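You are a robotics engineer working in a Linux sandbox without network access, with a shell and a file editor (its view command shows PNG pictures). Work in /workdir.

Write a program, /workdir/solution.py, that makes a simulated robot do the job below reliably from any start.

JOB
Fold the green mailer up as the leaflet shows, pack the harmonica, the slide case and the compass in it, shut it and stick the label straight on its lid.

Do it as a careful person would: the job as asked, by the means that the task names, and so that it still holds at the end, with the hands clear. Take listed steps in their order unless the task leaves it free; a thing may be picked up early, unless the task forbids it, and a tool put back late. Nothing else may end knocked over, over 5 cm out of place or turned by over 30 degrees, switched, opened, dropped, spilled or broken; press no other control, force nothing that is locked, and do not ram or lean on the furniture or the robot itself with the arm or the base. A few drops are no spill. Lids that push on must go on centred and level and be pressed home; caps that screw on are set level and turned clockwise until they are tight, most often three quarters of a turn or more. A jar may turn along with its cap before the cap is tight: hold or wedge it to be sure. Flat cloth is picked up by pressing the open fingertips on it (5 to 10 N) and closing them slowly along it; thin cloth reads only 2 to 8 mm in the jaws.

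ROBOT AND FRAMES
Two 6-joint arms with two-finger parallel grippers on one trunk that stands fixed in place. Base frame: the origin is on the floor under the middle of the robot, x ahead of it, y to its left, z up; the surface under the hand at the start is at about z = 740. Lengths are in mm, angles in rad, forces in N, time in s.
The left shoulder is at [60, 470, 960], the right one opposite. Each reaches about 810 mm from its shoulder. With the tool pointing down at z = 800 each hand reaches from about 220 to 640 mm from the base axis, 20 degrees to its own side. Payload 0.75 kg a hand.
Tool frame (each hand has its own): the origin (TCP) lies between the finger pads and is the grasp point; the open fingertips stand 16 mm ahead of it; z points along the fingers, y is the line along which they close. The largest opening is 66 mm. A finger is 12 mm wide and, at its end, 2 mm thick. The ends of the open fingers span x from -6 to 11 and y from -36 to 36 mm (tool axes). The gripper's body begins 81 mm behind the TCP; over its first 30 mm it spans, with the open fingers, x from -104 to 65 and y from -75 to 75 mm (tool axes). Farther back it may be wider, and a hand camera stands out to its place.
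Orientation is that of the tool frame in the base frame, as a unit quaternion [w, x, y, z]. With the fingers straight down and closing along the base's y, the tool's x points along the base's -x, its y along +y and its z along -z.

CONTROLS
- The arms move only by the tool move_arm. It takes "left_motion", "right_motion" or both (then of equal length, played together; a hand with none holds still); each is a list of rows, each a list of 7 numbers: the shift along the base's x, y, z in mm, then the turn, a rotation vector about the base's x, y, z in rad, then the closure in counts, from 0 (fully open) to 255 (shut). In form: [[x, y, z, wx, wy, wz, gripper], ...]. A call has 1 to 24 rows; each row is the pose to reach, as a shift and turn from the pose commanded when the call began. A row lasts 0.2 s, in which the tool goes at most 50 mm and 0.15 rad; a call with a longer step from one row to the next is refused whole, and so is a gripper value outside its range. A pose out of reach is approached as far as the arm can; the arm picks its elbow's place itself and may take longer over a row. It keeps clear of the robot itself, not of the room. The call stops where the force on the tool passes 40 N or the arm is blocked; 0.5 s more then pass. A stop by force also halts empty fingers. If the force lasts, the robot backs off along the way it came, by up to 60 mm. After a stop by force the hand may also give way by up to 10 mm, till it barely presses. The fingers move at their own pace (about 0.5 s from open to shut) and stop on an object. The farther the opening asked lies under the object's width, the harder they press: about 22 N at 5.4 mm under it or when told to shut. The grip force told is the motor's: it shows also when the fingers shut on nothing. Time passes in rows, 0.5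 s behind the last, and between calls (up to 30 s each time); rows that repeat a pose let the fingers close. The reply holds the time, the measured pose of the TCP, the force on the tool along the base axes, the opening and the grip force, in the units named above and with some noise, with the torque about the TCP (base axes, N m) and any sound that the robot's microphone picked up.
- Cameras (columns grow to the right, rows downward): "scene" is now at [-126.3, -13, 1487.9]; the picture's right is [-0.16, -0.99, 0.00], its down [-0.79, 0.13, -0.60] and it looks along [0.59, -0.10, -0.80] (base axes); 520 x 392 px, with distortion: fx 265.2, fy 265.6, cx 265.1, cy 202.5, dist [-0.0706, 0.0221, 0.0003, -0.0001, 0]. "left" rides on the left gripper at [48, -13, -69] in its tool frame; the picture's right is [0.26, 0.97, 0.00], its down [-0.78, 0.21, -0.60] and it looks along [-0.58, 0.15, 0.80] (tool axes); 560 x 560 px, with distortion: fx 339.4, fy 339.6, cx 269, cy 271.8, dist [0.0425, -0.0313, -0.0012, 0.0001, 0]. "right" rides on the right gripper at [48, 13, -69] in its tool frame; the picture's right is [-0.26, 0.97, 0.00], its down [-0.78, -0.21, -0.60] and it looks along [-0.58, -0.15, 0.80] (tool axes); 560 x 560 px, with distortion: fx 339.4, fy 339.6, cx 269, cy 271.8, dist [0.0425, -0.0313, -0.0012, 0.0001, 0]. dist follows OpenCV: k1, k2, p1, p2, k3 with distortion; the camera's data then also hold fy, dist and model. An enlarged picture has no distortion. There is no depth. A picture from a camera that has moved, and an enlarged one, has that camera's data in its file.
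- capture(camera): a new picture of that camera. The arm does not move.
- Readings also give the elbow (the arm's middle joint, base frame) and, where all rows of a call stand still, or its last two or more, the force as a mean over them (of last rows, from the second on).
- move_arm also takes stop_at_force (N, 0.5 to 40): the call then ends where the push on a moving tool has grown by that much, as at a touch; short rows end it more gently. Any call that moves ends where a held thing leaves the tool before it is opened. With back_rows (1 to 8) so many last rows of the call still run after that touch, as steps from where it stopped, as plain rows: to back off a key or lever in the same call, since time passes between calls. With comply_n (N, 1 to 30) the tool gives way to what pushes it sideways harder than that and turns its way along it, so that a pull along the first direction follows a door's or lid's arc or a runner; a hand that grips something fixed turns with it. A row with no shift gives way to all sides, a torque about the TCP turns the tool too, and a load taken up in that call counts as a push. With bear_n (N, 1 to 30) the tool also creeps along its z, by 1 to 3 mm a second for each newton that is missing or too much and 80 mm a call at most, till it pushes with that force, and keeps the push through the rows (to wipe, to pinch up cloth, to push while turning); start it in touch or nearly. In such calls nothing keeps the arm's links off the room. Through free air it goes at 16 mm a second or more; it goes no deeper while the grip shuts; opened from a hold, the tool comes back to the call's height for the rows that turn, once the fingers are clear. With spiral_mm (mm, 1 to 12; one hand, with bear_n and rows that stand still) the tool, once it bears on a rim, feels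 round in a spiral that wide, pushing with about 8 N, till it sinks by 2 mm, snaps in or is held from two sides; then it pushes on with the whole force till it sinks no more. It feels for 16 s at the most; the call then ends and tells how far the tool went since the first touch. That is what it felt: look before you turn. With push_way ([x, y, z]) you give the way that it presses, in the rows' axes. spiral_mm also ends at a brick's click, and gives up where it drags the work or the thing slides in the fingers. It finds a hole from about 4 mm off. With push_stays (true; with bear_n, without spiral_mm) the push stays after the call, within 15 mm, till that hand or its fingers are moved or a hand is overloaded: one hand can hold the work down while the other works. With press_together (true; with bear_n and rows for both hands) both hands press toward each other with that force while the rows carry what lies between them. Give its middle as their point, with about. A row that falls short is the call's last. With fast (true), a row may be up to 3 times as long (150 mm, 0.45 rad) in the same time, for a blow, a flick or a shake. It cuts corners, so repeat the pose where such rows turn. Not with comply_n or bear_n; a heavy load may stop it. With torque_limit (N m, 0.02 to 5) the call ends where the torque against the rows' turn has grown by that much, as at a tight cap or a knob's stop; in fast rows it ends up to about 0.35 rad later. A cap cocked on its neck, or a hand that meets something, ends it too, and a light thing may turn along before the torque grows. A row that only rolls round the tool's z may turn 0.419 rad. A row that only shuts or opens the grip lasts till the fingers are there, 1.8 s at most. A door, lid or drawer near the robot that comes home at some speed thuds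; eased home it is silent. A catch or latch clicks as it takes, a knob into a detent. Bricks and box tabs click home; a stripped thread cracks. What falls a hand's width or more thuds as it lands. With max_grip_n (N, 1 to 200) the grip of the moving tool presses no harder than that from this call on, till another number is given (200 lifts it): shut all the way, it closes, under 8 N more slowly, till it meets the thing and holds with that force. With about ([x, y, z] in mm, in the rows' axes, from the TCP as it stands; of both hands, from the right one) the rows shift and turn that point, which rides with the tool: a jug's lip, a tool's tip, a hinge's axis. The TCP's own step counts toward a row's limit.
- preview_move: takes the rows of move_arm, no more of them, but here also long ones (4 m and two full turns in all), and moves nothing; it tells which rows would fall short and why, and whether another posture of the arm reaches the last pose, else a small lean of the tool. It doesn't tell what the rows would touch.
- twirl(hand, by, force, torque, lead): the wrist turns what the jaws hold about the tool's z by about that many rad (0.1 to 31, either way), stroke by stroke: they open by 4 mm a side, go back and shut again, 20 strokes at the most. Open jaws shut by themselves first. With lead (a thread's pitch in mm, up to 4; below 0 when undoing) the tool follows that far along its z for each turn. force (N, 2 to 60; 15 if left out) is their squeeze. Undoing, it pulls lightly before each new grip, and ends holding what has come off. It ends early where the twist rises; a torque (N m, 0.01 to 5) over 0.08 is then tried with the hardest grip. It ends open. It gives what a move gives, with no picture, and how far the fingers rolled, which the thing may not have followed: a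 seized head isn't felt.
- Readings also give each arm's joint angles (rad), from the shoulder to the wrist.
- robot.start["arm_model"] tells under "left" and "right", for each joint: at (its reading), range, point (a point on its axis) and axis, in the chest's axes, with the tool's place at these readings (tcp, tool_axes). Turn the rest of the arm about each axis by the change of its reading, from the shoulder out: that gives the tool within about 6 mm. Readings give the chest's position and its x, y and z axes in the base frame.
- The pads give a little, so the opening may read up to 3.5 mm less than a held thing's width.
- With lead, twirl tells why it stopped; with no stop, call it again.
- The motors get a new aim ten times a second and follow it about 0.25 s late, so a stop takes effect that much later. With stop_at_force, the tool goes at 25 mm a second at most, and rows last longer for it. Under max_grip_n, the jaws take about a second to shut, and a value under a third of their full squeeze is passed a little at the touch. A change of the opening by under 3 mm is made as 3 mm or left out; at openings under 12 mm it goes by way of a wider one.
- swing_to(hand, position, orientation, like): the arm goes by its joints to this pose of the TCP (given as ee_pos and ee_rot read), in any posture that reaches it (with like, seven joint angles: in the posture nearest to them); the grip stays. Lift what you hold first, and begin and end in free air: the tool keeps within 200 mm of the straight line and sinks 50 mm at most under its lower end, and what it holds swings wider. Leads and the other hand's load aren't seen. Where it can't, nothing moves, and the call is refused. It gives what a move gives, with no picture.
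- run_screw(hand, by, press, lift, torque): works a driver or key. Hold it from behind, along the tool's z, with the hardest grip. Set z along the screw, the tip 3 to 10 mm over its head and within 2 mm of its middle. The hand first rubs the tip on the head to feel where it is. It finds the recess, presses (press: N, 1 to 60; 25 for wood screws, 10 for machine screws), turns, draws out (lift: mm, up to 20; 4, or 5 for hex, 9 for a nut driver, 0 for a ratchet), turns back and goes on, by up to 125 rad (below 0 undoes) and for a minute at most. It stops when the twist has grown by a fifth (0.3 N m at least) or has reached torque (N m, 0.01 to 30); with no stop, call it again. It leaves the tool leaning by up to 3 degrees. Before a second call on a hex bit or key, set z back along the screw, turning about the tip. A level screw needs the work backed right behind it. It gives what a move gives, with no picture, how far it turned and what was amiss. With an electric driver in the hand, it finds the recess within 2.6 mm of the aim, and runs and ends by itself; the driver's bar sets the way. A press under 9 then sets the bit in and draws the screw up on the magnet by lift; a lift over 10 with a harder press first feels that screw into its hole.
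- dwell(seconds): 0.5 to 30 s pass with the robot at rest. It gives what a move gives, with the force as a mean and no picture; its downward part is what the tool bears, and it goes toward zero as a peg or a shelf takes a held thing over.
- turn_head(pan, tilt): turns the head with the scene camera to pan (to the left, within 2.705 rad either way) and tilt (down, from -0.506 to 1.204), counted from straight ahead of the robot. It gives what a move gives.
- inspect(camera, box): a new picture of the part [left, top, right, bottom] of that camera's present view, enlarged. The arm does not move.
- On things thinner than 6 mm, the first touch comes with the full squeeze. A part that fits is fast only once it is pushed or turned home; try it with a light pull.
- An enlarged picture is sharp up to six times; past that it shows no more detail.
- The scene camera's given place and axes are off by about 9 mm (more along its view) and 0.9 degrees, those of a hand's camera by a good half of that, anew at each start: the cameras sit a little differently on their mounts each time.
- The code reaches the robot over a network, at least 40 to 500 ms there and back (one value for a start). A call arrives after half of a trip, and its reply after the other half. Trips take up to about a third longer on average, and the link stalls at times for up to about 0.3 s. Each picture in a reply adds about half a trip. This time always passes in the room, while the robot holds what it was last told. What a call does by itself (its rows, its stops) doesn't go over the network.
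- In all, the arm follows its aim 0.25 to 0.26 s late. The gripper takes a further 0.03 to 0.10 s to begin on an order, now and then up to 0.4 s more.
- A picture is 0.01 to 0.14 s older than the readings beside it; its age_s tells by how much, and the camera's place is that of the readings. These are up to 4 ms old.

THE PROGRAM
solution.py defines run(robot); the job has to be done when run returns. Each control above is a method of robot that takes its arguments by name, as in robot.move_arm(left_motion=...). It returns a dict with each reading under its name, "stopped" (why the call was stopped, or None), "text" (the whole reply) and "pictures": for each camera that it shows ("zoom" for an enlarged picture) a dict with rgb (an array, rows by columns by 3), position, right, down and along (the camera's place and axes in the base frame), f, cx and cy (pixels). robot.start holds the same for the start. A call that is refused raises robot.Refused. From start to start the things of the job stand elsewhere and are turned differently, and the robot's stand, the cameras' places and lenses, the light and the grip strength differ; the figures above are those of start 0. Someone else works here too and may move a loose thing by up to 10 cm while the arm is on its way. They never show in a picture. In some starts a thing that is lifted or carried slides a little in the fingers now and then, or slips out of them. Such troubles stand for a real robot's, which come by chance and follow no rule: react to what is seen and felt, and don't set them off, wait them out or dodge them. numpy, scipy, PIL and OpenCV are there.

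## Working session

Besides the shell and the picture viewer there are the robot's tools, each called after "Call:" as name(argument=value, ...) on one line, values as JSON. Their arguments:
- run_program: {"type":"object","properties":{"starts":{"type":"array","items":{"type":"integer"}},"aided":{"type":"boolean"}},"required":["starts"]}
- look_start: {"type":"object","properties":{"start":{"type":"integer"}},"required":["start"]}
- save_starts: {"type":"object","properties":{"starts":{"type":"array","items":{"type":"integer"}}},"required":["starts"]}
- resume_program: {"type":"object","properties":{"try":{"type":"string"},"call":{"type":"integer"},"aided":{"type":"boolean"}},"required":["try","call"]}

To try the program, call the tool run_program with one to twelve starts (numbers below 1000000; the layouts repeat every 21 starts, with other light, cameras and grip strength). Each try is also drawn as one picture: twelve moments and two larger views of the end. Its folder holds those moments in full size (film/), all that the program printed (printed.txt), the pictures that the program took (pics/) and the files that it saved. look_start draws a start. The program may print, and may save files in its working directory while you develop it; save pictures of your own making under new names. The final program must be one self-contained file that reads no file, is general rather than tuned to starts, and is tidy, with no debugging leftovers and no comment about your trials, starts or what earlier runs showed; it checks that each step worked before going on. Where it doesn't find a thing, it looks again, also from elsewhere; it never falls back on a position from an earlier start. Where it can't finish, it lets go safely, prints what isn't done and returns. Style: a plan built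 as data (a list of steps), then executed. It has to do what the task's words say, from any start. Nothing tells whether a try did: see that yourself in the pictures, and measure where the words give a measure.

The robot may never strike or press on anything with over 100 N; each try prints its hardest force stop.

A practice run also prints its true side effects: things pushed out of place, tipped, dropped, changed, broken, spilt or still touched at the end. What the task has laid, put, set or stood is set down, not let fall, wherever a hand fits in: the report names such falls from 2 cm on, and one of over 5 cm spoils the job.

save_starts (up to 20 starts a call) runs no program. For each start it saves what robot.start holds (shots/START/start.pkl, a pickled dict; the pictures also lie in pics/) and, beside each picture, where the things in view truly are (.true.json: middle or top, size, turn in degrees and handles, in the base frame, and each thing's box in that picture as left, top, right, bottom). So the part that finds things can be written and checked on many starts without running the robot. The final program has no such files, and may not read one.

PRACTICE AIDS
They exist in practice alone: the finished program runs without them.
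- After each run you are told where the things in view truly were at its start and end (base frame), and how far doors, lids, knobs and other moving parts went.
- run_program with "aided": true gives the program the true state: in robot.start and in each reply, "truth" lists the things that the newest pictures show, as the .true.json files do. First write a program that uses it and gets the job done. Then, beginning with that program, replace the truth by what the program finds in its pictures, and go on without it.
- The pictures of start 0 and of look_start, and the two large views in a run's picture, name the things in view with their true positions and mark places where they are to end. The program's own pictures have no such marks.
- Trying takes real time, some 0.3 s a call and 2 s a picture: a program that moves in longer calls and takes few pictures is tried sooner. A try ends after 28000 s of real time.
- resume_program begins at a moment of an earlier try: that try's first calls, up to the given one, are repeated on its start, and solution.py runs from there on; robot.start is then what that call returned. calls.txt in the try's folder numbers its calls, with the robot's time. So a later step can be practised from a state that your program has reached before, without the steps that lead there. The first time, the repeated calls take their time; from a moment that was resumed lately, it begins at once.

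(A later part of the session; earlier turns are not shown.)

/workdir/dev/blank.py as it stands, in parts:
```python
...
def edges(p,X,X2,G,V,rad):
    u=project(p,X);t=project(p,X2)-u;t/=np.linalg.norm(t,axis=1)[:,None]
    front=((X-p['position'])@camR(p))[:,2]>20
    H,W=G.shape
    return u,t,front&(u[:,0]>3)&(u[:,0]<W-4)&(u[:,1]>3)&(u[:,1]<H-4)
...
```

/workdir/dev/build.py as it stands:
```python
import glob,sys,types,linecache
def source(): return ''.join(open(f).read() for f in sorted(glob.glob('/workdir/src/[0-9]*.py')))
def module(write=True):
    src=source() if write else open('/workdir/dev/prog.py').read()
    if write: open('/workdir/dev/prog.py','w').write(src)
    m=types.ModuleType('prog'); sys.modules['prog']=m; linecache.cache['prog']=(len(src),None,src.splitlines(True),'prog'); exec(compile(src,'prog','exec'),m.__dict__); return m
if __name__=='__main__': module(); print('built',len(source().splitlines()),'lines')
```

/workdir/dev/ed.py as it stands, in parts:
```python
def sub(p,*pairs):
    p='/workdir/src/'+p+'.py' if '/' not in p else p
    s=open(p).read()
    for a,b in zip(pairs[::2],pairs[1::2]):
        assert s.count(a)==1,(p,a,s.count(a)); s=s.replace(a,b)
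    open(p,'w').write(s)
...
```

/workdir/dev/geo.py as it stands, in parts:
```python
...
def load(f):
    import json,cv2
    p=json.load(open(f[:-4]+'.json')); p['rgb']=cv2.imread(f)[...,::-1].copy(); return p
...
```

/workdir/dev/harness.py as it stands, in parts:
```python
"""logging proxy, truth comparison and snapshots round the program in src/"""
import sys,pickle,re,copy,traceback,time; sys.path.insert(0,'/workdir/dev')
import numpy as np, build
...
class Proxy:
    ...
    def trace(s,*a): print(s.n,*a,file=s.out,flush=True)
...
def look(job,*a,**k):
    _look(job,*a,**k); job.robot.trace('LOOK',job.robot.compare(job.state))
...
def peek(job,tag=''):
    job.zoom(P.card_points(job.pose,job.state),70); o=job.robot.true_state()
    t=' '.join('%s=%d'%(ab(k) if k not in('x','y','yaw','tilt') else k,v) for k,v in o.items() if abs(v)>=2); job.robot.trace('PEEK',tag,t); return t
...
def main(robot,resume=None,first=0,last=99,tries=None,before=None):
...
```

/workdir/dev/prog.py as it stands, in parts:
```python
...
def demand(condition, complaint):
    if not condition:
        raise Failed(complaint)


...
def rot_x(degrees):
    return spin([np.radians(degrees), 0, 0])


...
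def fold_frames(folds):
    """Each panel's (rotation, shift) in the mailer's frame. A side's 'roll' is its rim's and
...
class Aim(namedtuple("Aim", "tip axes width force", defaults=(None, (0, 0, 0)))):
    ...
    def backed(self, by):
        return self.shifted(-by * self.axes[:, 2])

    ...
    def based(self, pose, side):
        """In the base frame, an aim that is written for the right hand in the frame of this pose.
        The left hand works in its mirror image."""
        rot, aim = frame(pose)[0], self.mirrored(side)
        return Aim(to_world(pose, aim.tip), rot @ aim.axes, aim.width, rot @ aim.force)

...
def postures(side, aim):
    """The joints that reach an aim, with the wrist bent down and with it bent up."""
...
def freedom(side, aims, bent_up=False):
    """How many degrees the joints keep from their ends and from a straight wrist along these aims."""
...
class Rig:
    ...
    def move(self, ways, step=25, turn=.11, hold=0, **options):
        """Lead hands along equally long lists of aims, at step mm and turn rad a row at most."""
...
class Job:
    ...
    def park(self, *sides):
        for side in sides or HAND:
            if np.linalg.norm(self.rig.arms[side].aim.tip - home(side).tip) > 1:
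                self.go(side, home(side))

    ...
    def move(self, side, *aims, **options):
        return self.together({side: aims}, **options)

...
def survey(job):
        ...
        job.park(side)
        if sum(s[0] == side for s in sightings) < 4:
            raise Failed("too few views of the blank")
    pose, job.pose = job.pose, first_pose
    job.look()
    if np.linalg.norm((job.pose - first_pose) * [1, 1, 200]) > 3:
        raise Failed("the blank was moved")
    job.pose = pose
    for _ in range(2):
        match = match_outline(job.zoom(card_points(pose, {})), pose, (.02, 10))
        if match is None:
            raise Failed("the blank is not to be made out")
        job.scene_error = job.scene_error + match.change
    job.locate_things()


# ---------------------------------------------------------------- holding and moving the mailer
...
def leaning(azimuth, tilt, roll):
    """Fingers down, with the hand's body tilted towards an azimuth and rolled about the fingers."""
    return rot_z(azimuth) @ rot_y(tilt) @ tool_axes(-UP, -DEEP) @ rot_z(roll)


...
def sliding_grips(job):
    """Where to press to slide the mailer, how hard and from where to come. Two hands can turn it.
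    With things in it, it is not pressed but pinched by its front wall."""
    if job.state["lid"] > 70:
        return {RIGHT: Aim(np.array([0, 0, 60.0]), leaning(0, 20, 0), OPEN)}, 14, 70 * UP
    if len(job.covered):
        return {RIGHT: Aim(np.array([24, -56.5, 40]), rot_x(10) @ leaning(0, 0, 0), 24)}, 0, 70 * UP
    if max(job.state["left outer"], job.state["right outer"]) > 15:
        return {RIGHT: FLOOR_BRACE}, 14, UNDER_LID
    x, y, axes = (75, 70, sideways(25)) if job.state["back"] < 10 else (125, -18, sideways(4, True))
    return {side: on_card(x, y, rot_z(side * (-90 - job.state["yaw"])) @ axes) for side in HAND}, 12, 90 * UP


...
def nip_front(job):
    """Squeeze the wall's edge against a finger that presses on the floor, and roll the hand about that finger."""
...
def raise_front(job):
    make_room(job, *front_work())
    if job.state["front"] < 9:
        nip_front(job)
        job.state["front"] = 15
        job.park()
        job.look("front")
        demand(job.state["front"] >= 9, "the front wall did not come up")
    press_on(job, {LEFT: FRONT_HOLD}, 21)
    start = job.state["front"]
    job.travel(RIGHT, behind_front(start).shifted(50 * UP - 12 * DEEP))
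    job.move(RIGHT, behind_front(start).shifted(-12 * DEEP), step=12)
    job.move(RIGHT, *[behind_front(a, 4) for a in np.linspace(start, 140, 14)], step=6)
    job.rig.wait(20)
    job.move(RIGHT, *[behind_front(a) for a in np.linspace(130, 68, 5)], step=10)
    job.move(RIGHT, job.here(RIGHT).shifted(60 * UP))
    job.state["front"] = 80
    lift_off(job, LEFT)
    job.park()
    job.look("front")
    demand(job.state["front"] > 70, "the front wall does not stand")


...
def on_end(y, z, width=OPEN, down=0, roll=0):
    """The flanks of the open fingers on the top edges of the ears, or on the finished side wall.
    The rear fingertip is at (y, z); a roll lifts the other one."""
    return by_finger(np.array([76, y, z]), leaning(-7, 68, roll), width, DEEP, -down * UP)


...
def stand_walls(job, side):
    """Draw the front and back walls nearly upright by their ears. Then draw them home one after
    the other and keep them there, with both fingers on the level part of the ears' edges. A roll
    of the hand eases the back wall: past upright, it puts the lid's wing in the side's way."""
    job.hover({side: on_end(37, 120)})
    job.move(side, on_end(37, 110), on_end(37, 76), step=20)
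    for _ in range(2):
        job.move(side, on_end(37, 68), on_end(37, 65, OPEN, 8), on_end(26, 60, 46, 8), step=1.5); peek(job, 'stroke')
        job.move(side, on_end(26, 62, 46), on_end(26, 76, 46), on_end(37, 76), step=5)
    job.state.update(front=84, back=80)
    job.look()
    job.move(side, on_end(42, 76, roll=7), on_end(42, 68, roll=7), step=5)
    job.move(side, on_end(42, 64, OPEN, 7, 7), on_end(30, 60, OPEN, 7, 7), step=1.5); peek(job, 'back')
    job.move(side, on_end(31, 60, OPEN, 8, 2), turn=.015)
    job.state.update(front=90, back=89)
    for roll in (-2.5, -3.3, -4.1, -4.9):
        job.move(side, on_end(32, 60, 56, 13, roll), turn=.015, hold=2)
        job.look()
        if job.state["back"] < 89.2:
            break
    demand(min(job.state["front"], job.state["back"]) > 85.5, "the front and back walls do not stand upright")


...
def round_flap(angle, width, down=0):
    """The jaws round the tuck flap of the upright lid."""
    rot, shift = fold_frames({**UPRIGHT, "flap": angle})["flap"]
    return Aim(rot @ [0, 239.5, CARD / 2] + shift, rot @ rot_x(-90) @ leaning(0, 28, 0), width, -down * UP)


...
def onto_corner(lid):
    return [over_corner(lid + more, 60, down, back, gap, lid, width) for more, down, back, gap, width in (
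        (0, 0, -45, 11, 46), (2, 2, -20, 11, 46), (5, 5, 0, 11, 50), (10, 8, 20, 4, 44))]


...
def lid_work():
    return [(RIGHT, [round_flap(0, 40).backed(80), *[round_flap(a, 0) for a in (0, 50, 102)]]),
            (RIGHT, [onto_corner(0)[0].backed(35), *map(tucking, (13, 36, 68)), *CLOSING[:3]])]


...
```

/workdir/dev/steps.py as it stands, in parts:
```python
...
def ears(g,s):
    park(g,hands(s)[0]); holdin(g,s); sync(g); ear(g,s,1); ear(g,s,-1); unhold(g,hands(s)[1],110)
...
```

```bash
cd /workdir && cat > /tmp/a.py <<'E'
import sys,pickle; sys.path.insert(0,'dev')
import numpy as np, build
P=build.module(write=False)
np.set_printoptions(precision=1,suppress=True,linewidth=200)
L=pickle.load(open('runs/101_start10/log.pkl','rb'))
for e in L:
    if e['n'] in (593,596,611,640,641,642,643):
        print(e['n'],e['where'],np.degrees(e['joints'][1]),np.degrees(e['errors'][1][:6]),[round(e['state'][k],1) for k in('x','y','yaw')])
        if e['n']==593: print(e['text'])
print(np.degrees(P.JOINT_ENDS))
for pose in ((396,-102,-88.3),(409,-118,-93),(399,-106,-91)):
    p=np.array([pose[0],pose[1],np.radians(pose[2])])
    for a in (0,50,90,102):
        print(pose,a,np.degrees(P.postures(1,P.round_flap(a,0,6).based(p,1))[0]))
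E
python3 /tmp/a.py; sed -n 455,500p runs/101_start10/trace.txt | cut -c1-170
```

```text
593 fold_flap:1806 [ 46.4  12.8 114.7 -52.2   4.9  -9.4] [ 0.2  0.3 -0.9  1.   1.8  2.2] [np.float64(395.5), np.float64(-102.0), np.float64(-88.2)]
time: 1024.7
left_ee_pos: [286.9, 431.4, 1015.8]
left_ee_rot: [0.012, 0.007, 1.0, 0.008]
left_ft_force: [0.9, 0.3, 0.6]
left_moment: [0.0, 0.01, -0.04]
left_width: 0.0
left_grasp_force: 26.2
left_joint angles: [0.185, -0.431, 0.0, 2.142, -0.021, 1.41, 0.175]
left_elbow: [-10.0, 483.0, 1257.0]
right_ee_pos: [424.5, -106.7, 928.0]
right_ee_rot: [-0.411, 0.725, -0.545, 0.085]
right_ft_force: [1.0, 3.3, 3.0]
right_moment: [-0.26, 0.22, -0.23]
right_width: 2.2
right_grasp_force: 21.0
right_joint angles: [0.81, 0.223, 0.0, 2.002, -0.911, 0.086, -0.164]
right_elbow: [146.1, -380.0, 1238.9]
right hand out of reach, approached as far as the arm can: row 18 (row 18: the arm can't take that pose from this posture; short by 4.0 mm and 0.017 rad)
right joints allow a turn about the tool's z of: [3.316, -3.142]
chest position: [-0.2, 0.1, 959.9]
chest axes: [[1.0, 0.0, 0.0001], [0.0, 1.0, 0.0], [-0.0001, 0.0, 1.0]]
head pan, tilt: [0.002, 0.949]
596 fold_flap:1806 [ 46.6  12.7 114.9 -66.8   4.8   5.1] [ 0.2  0.3 -0.9  1.   1.8  2.2] [np.float64(395.5), np.float64(-102.0), np.float64(-88.2)]
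611 fold_flap:1806 [ 45.2  14.1 112.9 -51.7   4.6 -10.7] [ 0.2  0.3 -0.9  1.   1.8  2.2] [np.float64(408.1), np.float64(-101.9), np.float64(-88.7)]
640 fold_flap:1806 [  49.5   15.6  124.1 -139.2   27.8   73.1] [ 0.2  0.3 -0.9  1.   1.8  2.2] [np.float64(409.5), np.float64(-119.8), np.float64(-92.5)]
641 fold_flap:1806 [  51.9   39.   124.3 -155.3   83.2   74.4] [ 0.2  0.3 -0.9  1.   1.8  2.2] [np.float64(409.5), np.float64(-119.8), np.float64(-92.5)]
642 fold_flap:1807>wait:383 [  51.8   39.5  123.8 -155.2   83.8   74.4] [ 0.2  0.3 -0.9  1.   1.8  2.2] [np.float64(409.5), np.float64(-119.8), np.float64(-92.5)]
643 fold_flap:1808 [  50.6   18.2  125.3 -143.2   36.3   75.1] [ 0.2  0.3 -0.9  1.   1.8  2.2] [np.float64(409.5), np.float64(-119.8), np.float64(-92.5)]
[[-174.8 -104.     2.  -174.8 -104.9 -174.8]
 [ 174.8   70.   177.6  174.8  126.   174.8]]
(396, -102, -88.3) 0 [ 34.4  27.4  78.7  26.9  60.8 -67.9]
(396, -102, -88.3) 50 [  48.3   13.6  117.  -119.    11.1   57.8]
(396, -102, -88.3) 90 [  54.5   31.3  125.5 -153.3   69.1   79.8]
(396, -102, -88.3) 102 [  53.9   39.7  122.8 -156.7   84.6   77.4]
(409, -118, -93) 0 [ 32.   26.   81.   26.7  59.  -66.1]
(409, -118, -93) 50 [  46.9   13.3  117.5 -112.6   13.4   53.4]
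(409, -118, -93) 90 [  53.4   31.3  125.5 -149.5   69.8   78.5]
(409, -118, -93) 102 [  52.8   39.7  122.9 -153.2   85.    76.4]
(399, -106, -91) 0 [ 33.8  26.4  80.3  26.6  59.3 -66.1]
(399, -106, -91) 50 [  48.6   13.5  117.1 -112.7   13.2   53.3]
(399, -106, -91) 90 [  55.1   31.5  125.2 -149.9   69.5   78.5]
(399, -106, -91) 102 [  54.4   39.8  122.5 -153.5   84.8   76.4]
579 1004 pack:1755>release:1713  |r [ 33 -15   9] e[-1.5  1.5 -0.7] f[ 1 -2  2] w58/0 
580 1006 pack:1755>release:1715  |r [ 34 -35 117] e[-1.1  0.1 -0.9] f[ 1  0 -5] w58/0 
582 1008 pack:1757>lies_in_mailer:1731  |r [ -1 -25 130] e[-0.9  0.3  0.3] f[ 3 -1  1] w66/0 
583 capture pack:1757>lies_in_mailer:1732>hand_picture:990 
583 NOTE compass green 0.11575338
583 END 14 pack the compass True 396,-102,-88.3 d[ 2.3  0.1 -0.7] F=90/90 B=90/? lfe=90/? lbe=90/? lo=90/? lr=180/-1+-1 lw=94/92 rfe=88/89 rbe=91/89 ro=90/89 rr=180/93+85
583 SNAP 15 fold the tuck flap
587 inspect fold_flap:1800>make_room:1257>look:1003>zoom:985 
587 LOOK 395,-102,-88.1 d[ 2.2 -0.2 -0.5] F=90/? B=90/? lfe=90/? lbe=90/? lo=90/? lr=180/-1+-1 lw=94/? rfe=88/89 rbe=91/89 ro=90/89 rr=180/93+85 rw=92/91 
590 inspect fold_flap:1801>hover:1080>confirm:1074>look:1003>zoom:985 
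590 LOOK 396,-102,-88.2 d[ 2.3 -0.2 -0.6] F=90/? B=90/89 lfe=90/? lbe=90/? lo=90/? lr=180/81+-1 lw=94/92 rfe=88/? rbe=91/89 ro=90/89 rr=180/93+85 rw=92/91 
591 1017 fold_flap:1802  |r [  1  56 184] e[ 0.6 -0.6 -0.8] f[0 1 3] w40/0 
592 1020 fold_flap:1804  |r [  0  55 180] e[ 0.2 -1.2 -4.4] f[ 2 -3  2] w2/19 
593 1025 fold_flap:1806  |r [  1  42 177] e[ 1.2  0.5 11. ] f[-3  1  3] w2/21 right hand out of reach, approached as far as the arm can: row 18 (row 18: the arm can't tak
596 1027 fold_flap:1806  |l [-537 -102  260] e[-1.8 -2.7 -0.7] f[ 0  0 -1] w0/26 |r [  1  44 180] e[ 0.7  2.5 14.1] f[0 0 0] w2/22 right hand out of reach, approached as 
599 1030 let_go:1963  |r [  1  44 180] e[ 0.1 -0.1 -0.6] f[-5  6 -2] w22/1 
600 1032 let_go:1964  |r [ 32   1 263] e[-0.9 -0.2 -2.2] f[ 0  1 -5] w22/0 
604 inspect look:1003>zoom:985 
604 LOOK 408,-102,-88.6 d[ 1.8 -0.1 -0. ] F=90/? B=90/? T=18/15 lfe=90/? lbe=90/? lo=90/? lr=180/-1+-1 lw=94/? rfe=88/89 rbe=91/89 ro=90/89 rr=180/93+85 rw=92/91 
605 inspect fold_flap:1800>make_room:1257>look:1003>zoom:985 
605 LOOK 408,-102,-88.8 d[ 1.9 -0.1 -0.2] F=90/? B=90/? T=18/15 lfe=90/? lbe=90/? lo=90/? lr=180/-1+-1 lw=94/? rfe=88/89 rbe=91/89 ro=90/89 rr=180/93+85 rw=92/91 
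608 inspect fold_flap:1801>hover:1080>confirm:1074>look:1003>zoom:985 
608 LOOK 408,-102,-88.7 d[ 1.8 -0.1 -0.1] F=90/? B=90/91 T=18/15 lfe=90/? lbe=90/? lo=90/? lr=180/81+-1 lw=94/92 rfe=88/? rbe=91/89 ro=90/89 rr=180/93+85 rw=92/91 
609 1042 fold_flap:1802  |r [  0  56 184] e[ 0.3 -0.5 -0.7] f[1 2 2] w40/0 
610 1045 fold_flap:1804  |r [  0  56 181] e[ 0.4 -1.  -2.9] f[ 3 -4  0] w2/20 
611 1049 fold_flap:1806  |r [  1  43 178] e[ 1.5  1.3 11.9] f[-4  2  3] w2/21 right hand out of reach, approached as far as the arm can: row 18 (row 18: the arm can't tak
614 1052 fold_flap:1806  |l [-534 -113  264] e[1.1 3.  3.3] f[-1 -1  0] w0/26 |r [  1  45 181] e[ 1.1  3.2 14.3] f[0 0 0] w2/21 right hand out of reach, approached as far
617 1054 let_go:1963  |r [  1  45 181] e[-0.4  0.5  0.9] f[1 0 0] w22/0 
618 1057 let_go:1964  |r [ 33   2 262] e[-0.5  0.3 -2.4] f[ 1  1 -5] w22/0 
622 inspect look:1003>zoom:985 
622 LOOK 416,-94,-92.8 d[ 1.4  0.  -0.2] F=90/? B=90/? T=19/15 lfe=90/? lbe=90/? lo=90/? lr=180/-1+-1 lw=94/? rfe=88/89 rbe=91/89 ro=90/89 rr=180/93+85 rw=92/91 
623 inspect fold_flap:1800>make_room:1257>look:1003>zoom:985 
623 LOOK 416,-94,-92.7 d[ 1.4  0.1 -0.1] F=90/? B=90/? T=19/15 lfe=90/? lbe=90/? lo=90/? lr=180/-1+-1 lw=94/? rfe=88/89 rbe=91/89 ro=90/89 rr=180/93+85 rw=92/91 
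625 inspect fold_flap:1800>make_room:1269>slide_mailer:1236>press_on:1174>hover:1080>confirm:1074>look:1003>zoom:985 
625 LOOK 416,-94,-92.7 d[ 1.4 -0.1 -0.1] F=90/90 B=90/? T=19/15 lfe=90/? lbe=90/? lo=90/? lr=180/81+-1 lw=94/92 rfe=88/89 rbe=91/? ro=90/89 rr=180/93+85 rw=92/91 
626 1065 fold_flap:1800>make_room:1269>slide_mailer:1236>press_on:1175  |r [ 25 -56  45] e[0.5 0.2 1.3] f[-1  2  2] w25/0 
627 1066 fold_flap:1800>make_room:1269>slide_mailer:1236>press_on:1176  |r [ 25 -57  40] e[ 0.7 -0.  -0.4] f[-2  1  3] w25/0 
628 inspect fold_flap:1800>make_room:1269>slide_mailer:1236>press_on:1177>confirm:1074>look:1003>zoom:985 
628 LOOK 416,-94,-92.8 d[ 1.5  0.2 -0.2] F=90/90 B=90/91 T=19/? lfe=90/89 lbe=90/? lo=90/? lr=180/-1+-1 lw=94/? rfe=88/89 rbe=91/89 ro=90/89 rr=180/93+85 rw=92/91 
629 1068 fold_flap:1800>make_room:1269>slide_mailer:1238  |r [ 25 -57  39] e[ 0.9 -0.8 -1.2] f[ 7 -3  0] w2/30 
630 1070 fold_flap:1800>make_room:1269>slide_mailer:1244  |r [ 51 -67  39] e[-0.  -0.9 -0.9] f[-7  4 -2] w2/18 
631 1071 fold_flap:1800>make_room:1269>slide_mailer:1247  |r [ 25 -57  39] e[ 1.3 -0.4 -1.1] f[-5  4 -3] w24/0 
632 1073 fold_flap:1800>make_room:1269>slide_mailer:1248>lift_off:1182  |r [ 23 -57 109] e[-1.  -0.5 -0.7] f[ 1 -1 -3] w24/0 
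634 inspect fold_flap:1800>make_room:1257>look:1003>zoom:985 
634 LOOK 411,-120,-92.7 d[ 4.7 -0.2 -0.1] F=90/? B=90/? T=19/14 lfe=90/? lbe=90/? lo=90/? lr=180/-1+-1 lw=94/? rfe=88/89 rbe=91/89 ro=90/89 rr=180/93+85 rw=92/91 
637 inspect fold_flap:1801>hover:1080>confirm:1074>look:1003>zoom:985 
```

```bash
cd /workdir && cat > /tmp/a.py <<'E'
import sys,pickle; sys.path.insert(0,'dev')
import numpy as np, build
P=build.module(write=False)
np.set_printoptions(precision=0,suppress=True,linewidth=200)
def rf(angle,width,tilt,fwd=0):
    rot, shift = P.fold_frames({**P.UPRIGHT, "flap": angle})["flap"]
    return P.Aim(rot @ [0, 239.5, P.CARD / 2] + shift, rot @ P.rot_x(-90) @ P.leaning(0, tilt, 0), width)
for tilt in (0,10,20,28,35,42,50):
    print('tilt',tilt)
    for x in (375,390,405,420):
        row=[]
        for y in (-130,-110,-90,-70,-50,-30,0):
            p=np.array([x,y,-np.pi/2])
            aims=[rf(0,40,tilt).backed(80)]+[rf(a,0,tilt) for a in np.linspace(0,102,18)]
            row.append(max(P.freedom(1,[a.based(p,1) for a in aims],b) for b in (False,True)))
        print('  ',x,np.array(row))
print('closing')
for x in (375,390,405,420):
    row=[]
    for y in (-130,-110,-90,-70,-50,-30,0):
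        p=np.array([x,y,-np.pi/2])
        aims=[P.onto_corner(0)[0].backed(35),*P.onto_corner(0),*map(P.tucking,np.linspace(13,68,10)),*P.CLOSING]
        row.append(max(P.freedom(1,[a.based(p,1) for a in aims],b) for b in (False,True)))
    print('  ',x,np.array(row))
E
python3 /tmp/a.py
```

```text
tilt 0
   375 [ 26.  19.   9. -90. -90. -90. -90.]
   390 [ 20.  11.  -3. -90. -90. -90. -90.]
   405 [ 13.   1. -90. -90. -90. -90. -90.]
   420 [  3. -90. -90. -90. -90. -90. -90.]
tilt 10
   375 [ 29.  27.  26.  24.  16.   5. -90.]
   390 [ 28.  27.  25.  18.   8. -90. -90.]
   405 [ 28.  26.  19.  10.  -5. -90. -90.]
   420 [ 26.  19.  11.  -2. -90. -90. -90.]
tilt 20
   375 [19. 21. 23. 25. 26. 24. 20.]
   390 [18. 20. 22. 24. 25. 24. 13.]
   405 [17. 19. 21. 23. 25. 19.  3.]
   420 [ 16.  18.  20.  22.  19.  11. -90.]
tilt 28
   375 [ 6.  8. 10. 12. 14. 16. 20.]
   390 [ 6.  8. 10. 12. 14. 16. 19.]
   405 [ 5.  7.  9. 11. 13. 15. 18.]
   420 [ 5.  7.  9. 11. 12. 14. 17.]
tilt 35
   375 [5. 3. 1. 2. 4. 6. 9.]
   390 [5. 3. 1. 1. 3. 5. 9.]
   405 [6. 4. 2. 2. 3. 5. 9.]
   420 [7. 5. 4. 3. 4. 5. 7.]
tilt 42
   375 [16. 14. 11.  9.  7.  5.  2.]
   390 [16. 14. 12. 10.  8.  5.  2.]
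   405 [17. 15. 12. 10.  8.  6.  4.]
   420 [17. 15. 13. 11.  9.  7.  5.]
tilt 50
   375 [18. 21. 23. 21. 19. 17. 14.]
   390 [20. 22. 24. 22. 20. 18. 14.]
   405 [22. 24. 24. 22. 20. 18. 15.]
   420 [24. 26. 25. 23. 20. 18. 15.]
closing
   375 [ 33.  27.  19.   8. -90. -90. -90.]
   390 [ 28.  21.  12.  -3. -90. -90. -90.]
   405 [ 22.  14.   2. -90. -90. -90. -90.]
   420 [ 16.   5. -90. -90. -90. -90. -90.]
```

```bash
cd /workdir && for r in runs/101_start*; do echo $r; awk '/SNAP 2 /{f=1} /SNAP 3 /{exit} f' $r/trace.txt | grep -E "LOOK|stopped" | cut -c1-120 | grep "F=" | head -3; cat $r/printed.txt | grep -v "^[0-9]" | cut -c1-150; done
```

```text
runs/101_start1
110 LOOK 390,6,-87.3 d[-0.   0.  -0.3] F=7/? 
111 LOOK 390,6,-87.3 d[ 0.1 -0.  -0.2] F=7/? 
112 LOOK 390,6,-87.3 d[ 0.1 -0.1 -0.2] F=7/? 
Trouble while trying to raise the front wall: the front wall did not come up
Trouble while trying to lock the right side wall: the side wall's tabs did not take
Trouble while trying to lock the right side wall: the side wall's tabs did not take
Trouble while trying to lock the right side wall: stopped in row 8 (right hand): the force on the tool passed its limit at 40 N (the readings are from
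FAILED 7 lock the right side wall @294 397,26,-80.2 d[7.4 0.7 1.8] F=90/? B=89/? lfe=85/80 lbe=92/86 rfe=89/? rbe=91/? ro=52/? rr=114/46+61
runs/101_start10
111 LOOK 399,5,-86.1 d[-0.5  0.5 -0.5] F=18/? 
115 LOOK 399,5,-86.1 d[-0.5  0.6 -0.5] F=18/14 lr=0/0+-1 
118 LOOK 399,5,-86.1 d[-0.5  0.4 -0.6] F=18/14 lr=0/0+-1 
Trouble while trying to fold the tuck flap: a place is out of reach
Trouble while trying to fold the tuck flap: a place is out of reach
ok to 18 @744 405,-10,-92.8 d[-0.6  0.6 -0.2] F=90/? B=90/? L=96/? T=90/? lfe=90/89 lbe=90/? lo=90/? lr=180/81+-1 lw=94/? rfe=88/89 rbe=91/89 ro=90/89
runs/101_start12
123 LOOK 393,4,-93.9 d[-0.1 -0.7 -0.3] F=8/? 
124 LOOK 393,4,-93.9 d[-0.1 -0.7 -0.3] F=9/? 
125 LOOK 393,4,-93.9 d[-0.2 -0.7 -0.3] F=9/? 
Trouble while trying to raise the front wall: the front wall did not come up
Trouble while trying to lock the right side wall: stopped in row 10 (right hand): the force on the tool passed its limit at 40 N (the readings are fro
Trouble while trying to lock the right side wall: the side wall's tabs did not take
Trouble while trying to lock the right side wall: the side wall's tabs did not take
FAILED 7 lock the right side wall @309 404,37,-82.9 d[ 8.7 -1.2  2.7] F=91/? B=88/? lfe=78/82 lbe=91/91 rfe=90/? rbe=91/? ro=92/? rr=157/-1+-1
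runs/101_start13
107 LOOK 385,3,-86.7 d[-0.8 -0.1  0.3] F=12/? 
111 LOOK 385,3,-86.7 d[-0.6  0.1  0.4] F=12/16 lr=0/0+-1 
114 LOOK 385,2,-86.7 d[-0.4  0.5  0.3] F=12/16 lr=0/0+-1 
Trouble while trying to pack the compass: the compass was moved
ok to 18 @698 396,-8,-91.1 d[-0.9 -0.5 -0. ] F=90/? B=90/? L=99/? T=90/? lfe=90/89 lbe=90/? lo=90/? lr=180/80+-1 lw=96/? rfe=92/89 rbe=88/89 ro=90/89 
runs/101_start14
119 LOOK 389,-13,-87.3 d[ 0.7  0.2 -0.2] F=17/? 
123 LOOK 389,-13,-87.3 d[ 0.7  0.3 -0.2] F=17/13 lr=0/0+-1 
126 LOOK 389,-13,-87.2 d[ 0.9  0.3 -0.2] F=17/13 lr=0/0+-1 
Trouble while trying to lock the right side wall: the side wall's tabs did not take
ok to 18 @794 407,-1,-90.4 d[ 0.8 -0.3 -0.4] F=90/? B=90/? L=93/? T=90/? lfe=90/89 lbe=90/? lo=90/89 lr=180/79+99 lw=95/? rfe=92/89 rbe=89/? ro=90/89 
runs/101_start15
106 LOOK 401,10,-88.2 d[-0.  -1.2 -0. ] F=13/? 
110 LOOK 401,11,-88.2 d[ 0.3 -1.  -0.1] F=13/10 lr=0/0+-1 
113 LOOK 401,10,-88.2 d[ 0.5 -0.6 -0. ] F=13/10 lr=0/0+-1 
Trouble while trying to lock the right side wall: the side wall's tabs did not take
Trouble while trying to lock the right side wall: stopped in row 8 (right hand): the force on the tool passed its limit at 40 N (the readings are from
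Trouble while trying to lock the right side wall: stopped in row 12 (right hand): the force on the tool passed its limit at 40 N (the readings are fro
FAILED 7 lock the right side wall @270 408,49,-76.7 d[9.2 0.5 2.4] F=90/? B=87/? lfe=80/72 lbe=90/86 rfe=88/? rbe=91/? ro=48/? rr=83/12+-1
runs/101_start3
105 LOOK 379,-37,-86.1 d[-0.1  0.1 -0.5] F=12/? 
109 LOOK 379,-36,-86.1 d[-0.   0.3 -0.4] F=12/14 lr=0/0+-1 
112 LOOK 379,-36,-86.2 d[ 0.1  0.3 -0.5] F=12/14 lr=0/0+-1 
Trouble while trying to lock the right side wall: stopped in row 7 (right hand): the force on the tool passed its limit at 40 N (the readings are from
Trouble while trying to lock the right side wall: the side wall's tabs did not take
Trouble while trying to lock the right side wall: the side wall's tabs did not take
FAILED 7 lock the right side wall @322 368,-46,-88.9 d[ 0.7 -0.9 -0.3] F=84/? B=79/? lfe=94/? lbe=79/? rfe=87/86 rbe=90/86 ro=51/52 rr=114/42+70
runs/101_start7
126 LOOK 389,-7,-89.4 d[ 0.2 -0.3 -0.3] F=10/? 
130 LOOK 389,-7,-89.4 d[ 0.4 -0.4 -0.3] F=10/8 lr=0/0+-1 
133 LOOK 389,-7,-89.4 d[-0.1  0.  -0.3] F=10/8 rr=0/0+-1 
Trouble while trying to lock the right side wall: the side wall's tabs did not take
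Trouble while trying to lock the right side wall: the side wall's tabs did not take
Trouble while trying to lock the right side wall: the side wall's tabs did not take
FAILED 7 lock the right side wall @330 394,-43,-88.3 d[ 1.1  0.  -0.2] F=84/? B=79/? lfe=94/? lbe=78/? rfe=88/88 rbe=91/86 ro=51/52 rr=114/46+67
```

```bash
cd /workdir && for r in runs/101_start1 runs/101_start12 runs/101_start7 runs/101_start10; do echo $r; awk '/SNAP 2 /{f=1} /SNAP 3 /{exit} f' $r/trace.txt | grep -E "nip_front|F=" | cut -c1-130 | sed 's/raise_front:[0-9]*>//' | head -24; done
```

```text
runs/101_start1
94 inspect nip_front:1330>hover:1080>confirm:1074>look:1003>zoom:985 
95 118 nip_front:1331  |r [ 46 -88   9] e[ 0.8 -1.7 -0.1] f[-3  0  3] w66/0 
96 inspect nip_front:1332>confirm:1074>look:1003>zoom:985 
97 119 nip_front:1333>settle:475  |r [ 45 -85   7] e[-0.3  1.2 -1.7] f[ 6 -4  2] w66/0 
98 120 nip_front:1333>settle:475  |r [ 46 -86   6] e[ 1.5  0.2 -2.8] f[-6  5 -3] w66/0 
99 121 nip_front:1333>settle:475  |r [ 48 -87   6] e[ 2.6 -1.2 -2.6] f[-5  3 -4] w66/0 
100 124 nip_front:1334  |r [ 47 -88   3] e[ 2.5 -1.6  0.2] f[ 1 -1 21] w66/0 
101 126 nip_front:1335  |r [ 47 -87   3] e[ 2.4 -2.6 -0. ] f[ 6 -7 22] w58/10 
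102 130 nip_front:1336  |r [ 48 -80  17] e[ 2.8 -1.2 -3.3] f[ 7 -8 16] w50/0 
103 142 nip_front:1337>wait:383  |l [-429  -96  258] e[-1.1 -2.4 -2. ] f[-1  2  0] w0/19 |r [ 48 -80  17] e[ 2.7 
104 144 nip_front:1338  |r [ 47 -83  12] e[ 2.1 -0.9 -1.1] f[-7  6  2] w51/0 
105 146 nip_front:1339  |r [ 46 -84  14] e[ 0.7 -2.1  0.6] f[-7  4  3] w65/0 
106 148 nip_front:1340  |r [ 46 -99  71] e[ 0.7 -0.  -2.5] f[-6  5 -2] w66/0 
110 LOOK 390,6,-87.3 d[-0.   0.  -0.3] F=7/? 
111 LOOK 390,6,-87.3 d[ 0.1 -0.  -0.2] F=7/? 
112 LOOK 390,6,-87.3 d[ 0.1 -0.1 -0.2] F=7/? 
116 inspect nip_front:1330>hover:1080>confirm:1074>look:1003>zoom:985 
116 LOOK 390,6,-87.3 d[-0.1 -0.2 -0.2] F=7/5 lr=0/0+-1 
117 162 nip_front:1331  |r [ 44 -87   8] e[-0.7 -0.7 -0.2] f[-1  0  3] w66/0 
118 inspect nip_front:1332>confirm:1074>look:1003>zoom:985 
118 LOOK 390,6,-87.2 d[-0.1 -0.2 -0.2] F=7/5 lr=0/0+-1 
119 165 nip_front:1334  |r [ 44 -87   3] e[-0.6 -1.4  0.2] f[-5  3 25] w66/0 
120 167 nip_front:1335  |r [ 45 -89   2] e[-0.3 -4.4 -0.2] f[ 2 -4 20] w56/9 
121 170 nip_front:1336  |r [ 47 -83  19] e[ 1.6 -4.  -1.2] f[  9 -11  20] w55/10 
runs/101_start12
107 inspect nip_front:1330>hover:1080>confirm:1074>look:1003>zoom:985 
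108 120 nip_front:1331  |r [ 47 -87   7] e[ 1.7 -0.9 -1.6] f[-1  1  1] w66/0 
109 inspect nip_front:1332>confirm:1074>look:1003>zoom:985 
110 120 nip_front:1333>settle:475  |r [ 46 -86   6] e[ 0.6  0.4 -2.9] f[ 6 -1  1] w66/0 
111 121 nip_front:1333>settle:475  |r [ 46 -86   6] e[ 1.  -0.3 -2.4] f[-7  4 -4] w66/0 
112 122 nip_front:1333>settle:475  |r [ 47 -87   8] e[ 1.8 -0.7 -0.2] f[-8  4 -4] w66/0 
113 125 nip_front:1334  |r [ 48 -88   1] e[ 3.4 -1.8 -1.2] f[ 2 -1 22] w66/0 
114 126 nip_front:1335  |r [ 48 -85   2] e[ 3.3 -0.1 -1.1] f[ 6 -4 23] w58/10 
115 130 nip_front:1336  |r [ 48 -78  17] e[ 2.8  0.5 -3.3] f[ 5 -4 16] w48/0 
116 142 nip_front:1337>wait:383  |l [-420 -142  258] e[-1.5 -2.5 -2.3] f[-1  2 -1] w0/17 |r [ 48 -78  17] e[ 2.8 
117 144 nip_front:1338  |r [ 48 -82  11] e[ 2.6  0.2 -1.7] f[-7  5  3] w50/0 
118 145 nip_front:1339  |r [ 47 -84  13] e[ 1.9 -1.6 -0.1] f[-7  4  2] w65/0 
119 148 nip_front:1340  |r [ 46 -97  73] e[ 0.9  1.4 -1.3] f[-7  4 -2] w66/0 
123 LOOK 393,4,-93.9 d[-0.1 -0.7 -0.3] F=8/? 
124 LOOK 393,4,-93.9 d[-0.1 -0.7 -0.3] F=9/? 
125 LOOK 393,4,-93.9 d[-0.2 -0.7 -0.3] F=9/? 
129 inspect nip_front:1330>hover:1080>confirm:1074>look:1003>zoom:985 
129 LOOK 393,4,-94.0 d[-0.3 -1.  -0.3] F=9/6 lr=0/0+-1 
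130 160 nip_front:1331  |r [ 47 -88   6] e[ 2.1 -2.  -2.2] f[0 0 2] w66/0 
131 inspect nip_front:1332>confirm:1074>look:1003>zoom:985 
131 LOOK 393,4,-93.9 d[-0.1 -0.9 -0.3] F=9/6 lr=0/0+-1 
132 161 nip_front:1333>settle:475  |r [ 44 -87   7] e[-0.6 -1.2 -1.3] f[-1  0 -2] w66/0 
133 162 nip_front:1333>settle:475  |r [ 49 -89   7] e[ 3.7 -2.8 -2.1] f[-5  2 -3] w66/0 
134 162 nip_front:1333>settle:475  |r [ 48 -88   7] e[ 3.3 -1.7 -1.4] f[ 6 -3  2] w66/0 
runs/101_start7
113 inspect nip_front:1330>hover:1080>confirm:1074>look:1003>zoom:985 
114 122 nip_front:1331  |r [ 45 -86   8] e[-0.3 -0.3 -0.7] f[-2  1  2] w66/0 
115 inspect nip_front:1332>confirm:1074>look:1003>zoom:985 
116 125 nip_front:1334  |r [ 46 -87   1] e[ 0.9 -0.9 -1.2] f[-3  2 23] w66/0 
117 126 nip_front:1335  |r [ 46 -84   1] e[ 0.9  0.2 -1.3] f[ 1 -1 21] w59/10 
118 130 nip_front:1336  |r [ 46 -79  16] e[ 1.5 -0.2 -4.2] f[ 6 -5 15] w49/0 
119 142 nip_front:1337>wait:383  |l [-437 -110  258] e[-1.5 -2.2 -2.6] f[0 3 0] w0/24 |r [ 46 -79  16] e[ 1.4  0.
120 144 nip_front:1338  |r [ 49 -81  10] e[ 3.8  0.8 -2.8] f[-7  5  1] w50/0 
121 146 nip_front:1339  |r [ 47 -84  13] e[ 2.3 -1.8 -0.1] f[ 4 -4  1] w66/0 
122 148 nip_front:1340  |r [ 46 -99  71] e[ 0.7 -0.8 -3.4] f[-7  4 -2] w66/0 
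126 LOOK 389,-7,-89.4 d[ 0.2 -0.3 -0.3] F=10/? 
130 LOOK 389,-7,-89.4 d[ 0.4 -0.4 -0.3] F=10/8 lr=0/0+-1 
133 LOOK 389,-7,-89.4 d[-0.1  0.  -0.3] F=10/8 rr=0/0+-1 
150 LOOK 389,-6,-89.5 d[-0.2 -0.3 -0.5] F=85/? 
150 END 2 raise the front wall True 389,-6,-89.5 d[-0.2 -0.3 -0.5] F=85/?
runs/101_start10
98 inspect nip_front:1330>hover:1080>confirm:1074>look:1003>zoom:985 
99 108 nip_front:1331  |r [ 46 -86   8] e[ 1.2  0.  -0.7] f[-1  2  2] w66/0 
100 inspect nip_front:1332>confirm:1074>look:1003>zoom:985 
101 111 nip_front:1334  |r [ 47 -86   1] e[ 1.7 -0.1 -1.9] f[-5  6 24] w66/0 
102 113 nip_front:1335  |r [ 47 -84   1] e[ 2.4  0.4 -1.9] f[ 3 -1 16] w59/9 
103 116 nip_front:1336  |r [ 46 -81  18] e[ 1.4 -2.2 -2.1] f[ 7 -8 17] w55/9 
104 128 nip_front:1337>wait:383  |l [-433  -92  258] e[-1.1 -2.2 -2.3] f[0 2 0] w0/26 |r [ 46 -81  18] e[ 1.2 -1.
105 130 nip_front:1338  |r [ 46 -84  11] e[ 0.8 -2.1 -1.5] f[-6  5  3] w50/0 
106 132 nip_front:1339  |r [ 46 -85  13] e[ 0.7 -2.6 -0.2] f[-2  1  0] w66/0 
107 134 nip_front:1340  |r [ 45 -99  72] e[ 0.1 -0.8 -1.6] f[-8  5 -1] w66/0 
111 LOOK 399,5,-86.1 d[-0.5  0.5 -0.5] F=18/? 
115 LOOK 399,5,-86.1 d[-0.5  0.6 -0.5] F=18/14 lr=0/0+-1 
118 LOOK 399,5,-86.1 d[-0.5  0.4 -0.6] F=18/14 lr=0/0+-1 
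135 LOOK 399,6,-86.1 d[-0.3  0.1 -0.5] F=84/? 
135 END 2 raise the front wall True 399,6,-86.1 d[-0.3  0.1 -0.5] F=84/?
```

```bash
cd /workdir && cat > /tmp/a.py <<'E'
import re,glob,numpy as np
out=[]
for f in sorted(glob.glob('runs/09[89]_*/trace.txt')+glob.glob('runs/10*/trace.txt')):
    prev=None; seq=None
    for l in open(f):
        m=re.match(r'\d+ \d+ (\S+)  \|[lr] \[.*?\] e\[(.*?)\]',l)
        if not m: continue
        e=np.linalg.norm([float(v) for v in m[2].split()])
        if 'settle' in m[1]:
            if seq is None: seq=[m[1].split('>')[-2].split(':')[0],prev]
            seq.append(e)
        else:
            if seq: out.append(seq); seq=None
            prev=e
for s in out[:70]: print(s[0],np.round(s[1:],1))
a=np.array([(s[1],s[2],s[-1]) for s in out]); print(len(a),a.mean(0),np.percentile(a,90,axis=0))
E
python3 /tmp/a.py | tail -50
```

```text
nip_front [2.2 1.5]
pack [2.6 2.3 3.5 1.4]
shut_lid [1.8 2.2 1.8]
lay_label [4.  0.3]
raise_back [2.4 3.8 2.7 1.3]
nip_front [2.7 1.7]
raise_back [2.5 0.8]
shut_lid [2.1 0.8]
lay_label [4.2 2.4 0.7]
raise_back [2.4 1.8 1.7]
take_label [2.1 1.4]
lay_label [2.9 6.  1.7]
raise_back [2.4 1.5]
raise_back [2.4 1.4]
raise_back [1.9 1.5]
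fold_flap [2.1 1.7]
raise_back [1.9 1.6]
nip_front [1.9 2.1 3.2 3.9]
tuck_flap [2.8 1. ]
take_label [2.2 1.3]
lay_label [3.  3.9 2.7 3.1]
nip_front [2.5 3.  2.6 1.9]
nip_front [3.6 1.9 5.1 4. ]
raise_back [2.5 0.7]
pack [1.9 0.8]
tuck_flap [2.6 3.3 2.9 3.9]
lay_label [3.2 5.7 3.5 2. ]
raise_back [2.2 2.6 1.3]
pack [1.8 0.9]
fold_flap [2.5 1.1]
take_label [2.8 0.2]
lay_label [3.2 3.5 0.4]
nip_front [2.  1.7]
raise_back [1.9 0.8]
raise_back [2.1 2.3 1. ]
35 [2.49254407 1.99484248 1.51384824] [3.19653084 3.72003696 2.64756441]
```

```bash
cd /workdir && cat dev/ed.py && cat > /tmp/e.py <<'E'
import sys; sys.path.insert(0,'/workdir/dev')
from ed import *
sub('70_sides','''    """Draw the front and back walls nearly upright by their ears. Then draw them home one after
    the other and keep them there, with both fingers on the level part of the ears' edges. A roll
    of the hand eases the back wall: past upright, it puts the lid's wing in the side's way."""''',
'''    """Draw the front and back walls nearly upright by their ears, and then home one after the other,
    with both fingers on the level part of the ears' edges. Past upright the walls are in the way of
    the side's rim, so the fingers spread them again a little."""''')
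sub('70_sides','''    job.state.update(front=90, back=89)
    for roll in (-2.5, -3.3, -4.1, -4.9):
        job.move(side, on_end(32, 60, 56, 13, roll), turn=.015, hold=2)
        job.look()
        if job.state["back"] < 89.2:
            break
''','''    job.move(side, on_end(32, 60, 56, 11, -1.8), turn=.015, hold=2); peek(job, 'home')
    job.state.update(front=89, back=89)
    for width in (60, 63.5):
        job.move(side, on_end(4 + width / 2, 60, width, 10, -1.8), hold=2)
        job.look()
        if job.state["front"] < 90 and job.state["back"] < 89.8:
            break
''')
sub('80_lid','leaning(0, 28, 0)','leaning(0, 20, 0)')
sub('80_lid','for a in (0, 50, 102)','for a in (0, 30, 45, 102)')
sub('65_walls','''    if job.state["front"] < 9:
        nip_front(job)
        job.state["front"] = 15
        job.park()
        job.look("front")
        demand(job.state["front"] >= 9, "the front wall did not come up")
''','''    for _ in range(2):
        if job.state["front"] < 9:
            nip_front(job)
            job.state["front"] = 15
            job.park()
            job.look("front")
    demand(job.state["front"] >= 9, "the front wall did not come up")
''')
sub('20_arms','< 1.8:','< 2.2:')
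E
python3 /tmp/e.py && python3 dev/build.py && cat > solution.py <<'E'
import sys; sys.path.insert(0,'/workdir/dev')
from harness import *
def run(robot): main(robot,last=7)
E
```

```text
def sub(p,*pairs):
    p='/workdir/src/'+p+'.py' if '/' not in p else p
    s=open(p).read()
    for a,b in zip(pairs[::2],pairs[1::2]):
        assert s.count(a)==1,(p,a,s.count(a)); s=s.replace(a,b)
    open(p,'w').write(s)
def swap(p,a,b,new):
    """replace from marker a up to (not including) marker b; b=None: to the end"""
    p='/workdir/src/'+p+'.py' if '/' not in p else p
    s=open(p).read(); i=s.index(a); j=s.index(b,i+1) if b else len(s)
    open(p,'w').write(s[:i]+new+s[j:])
built 2014 lines
```

```bash
cd /workdir && sed -i 's/main(robot,last=7)/main(robot)/' solution.py && cat solution.py
```

```text
import sys; sys.path.insert(0,'/workdir/dev')
from harness import *
def run(robot): main(robot)
```

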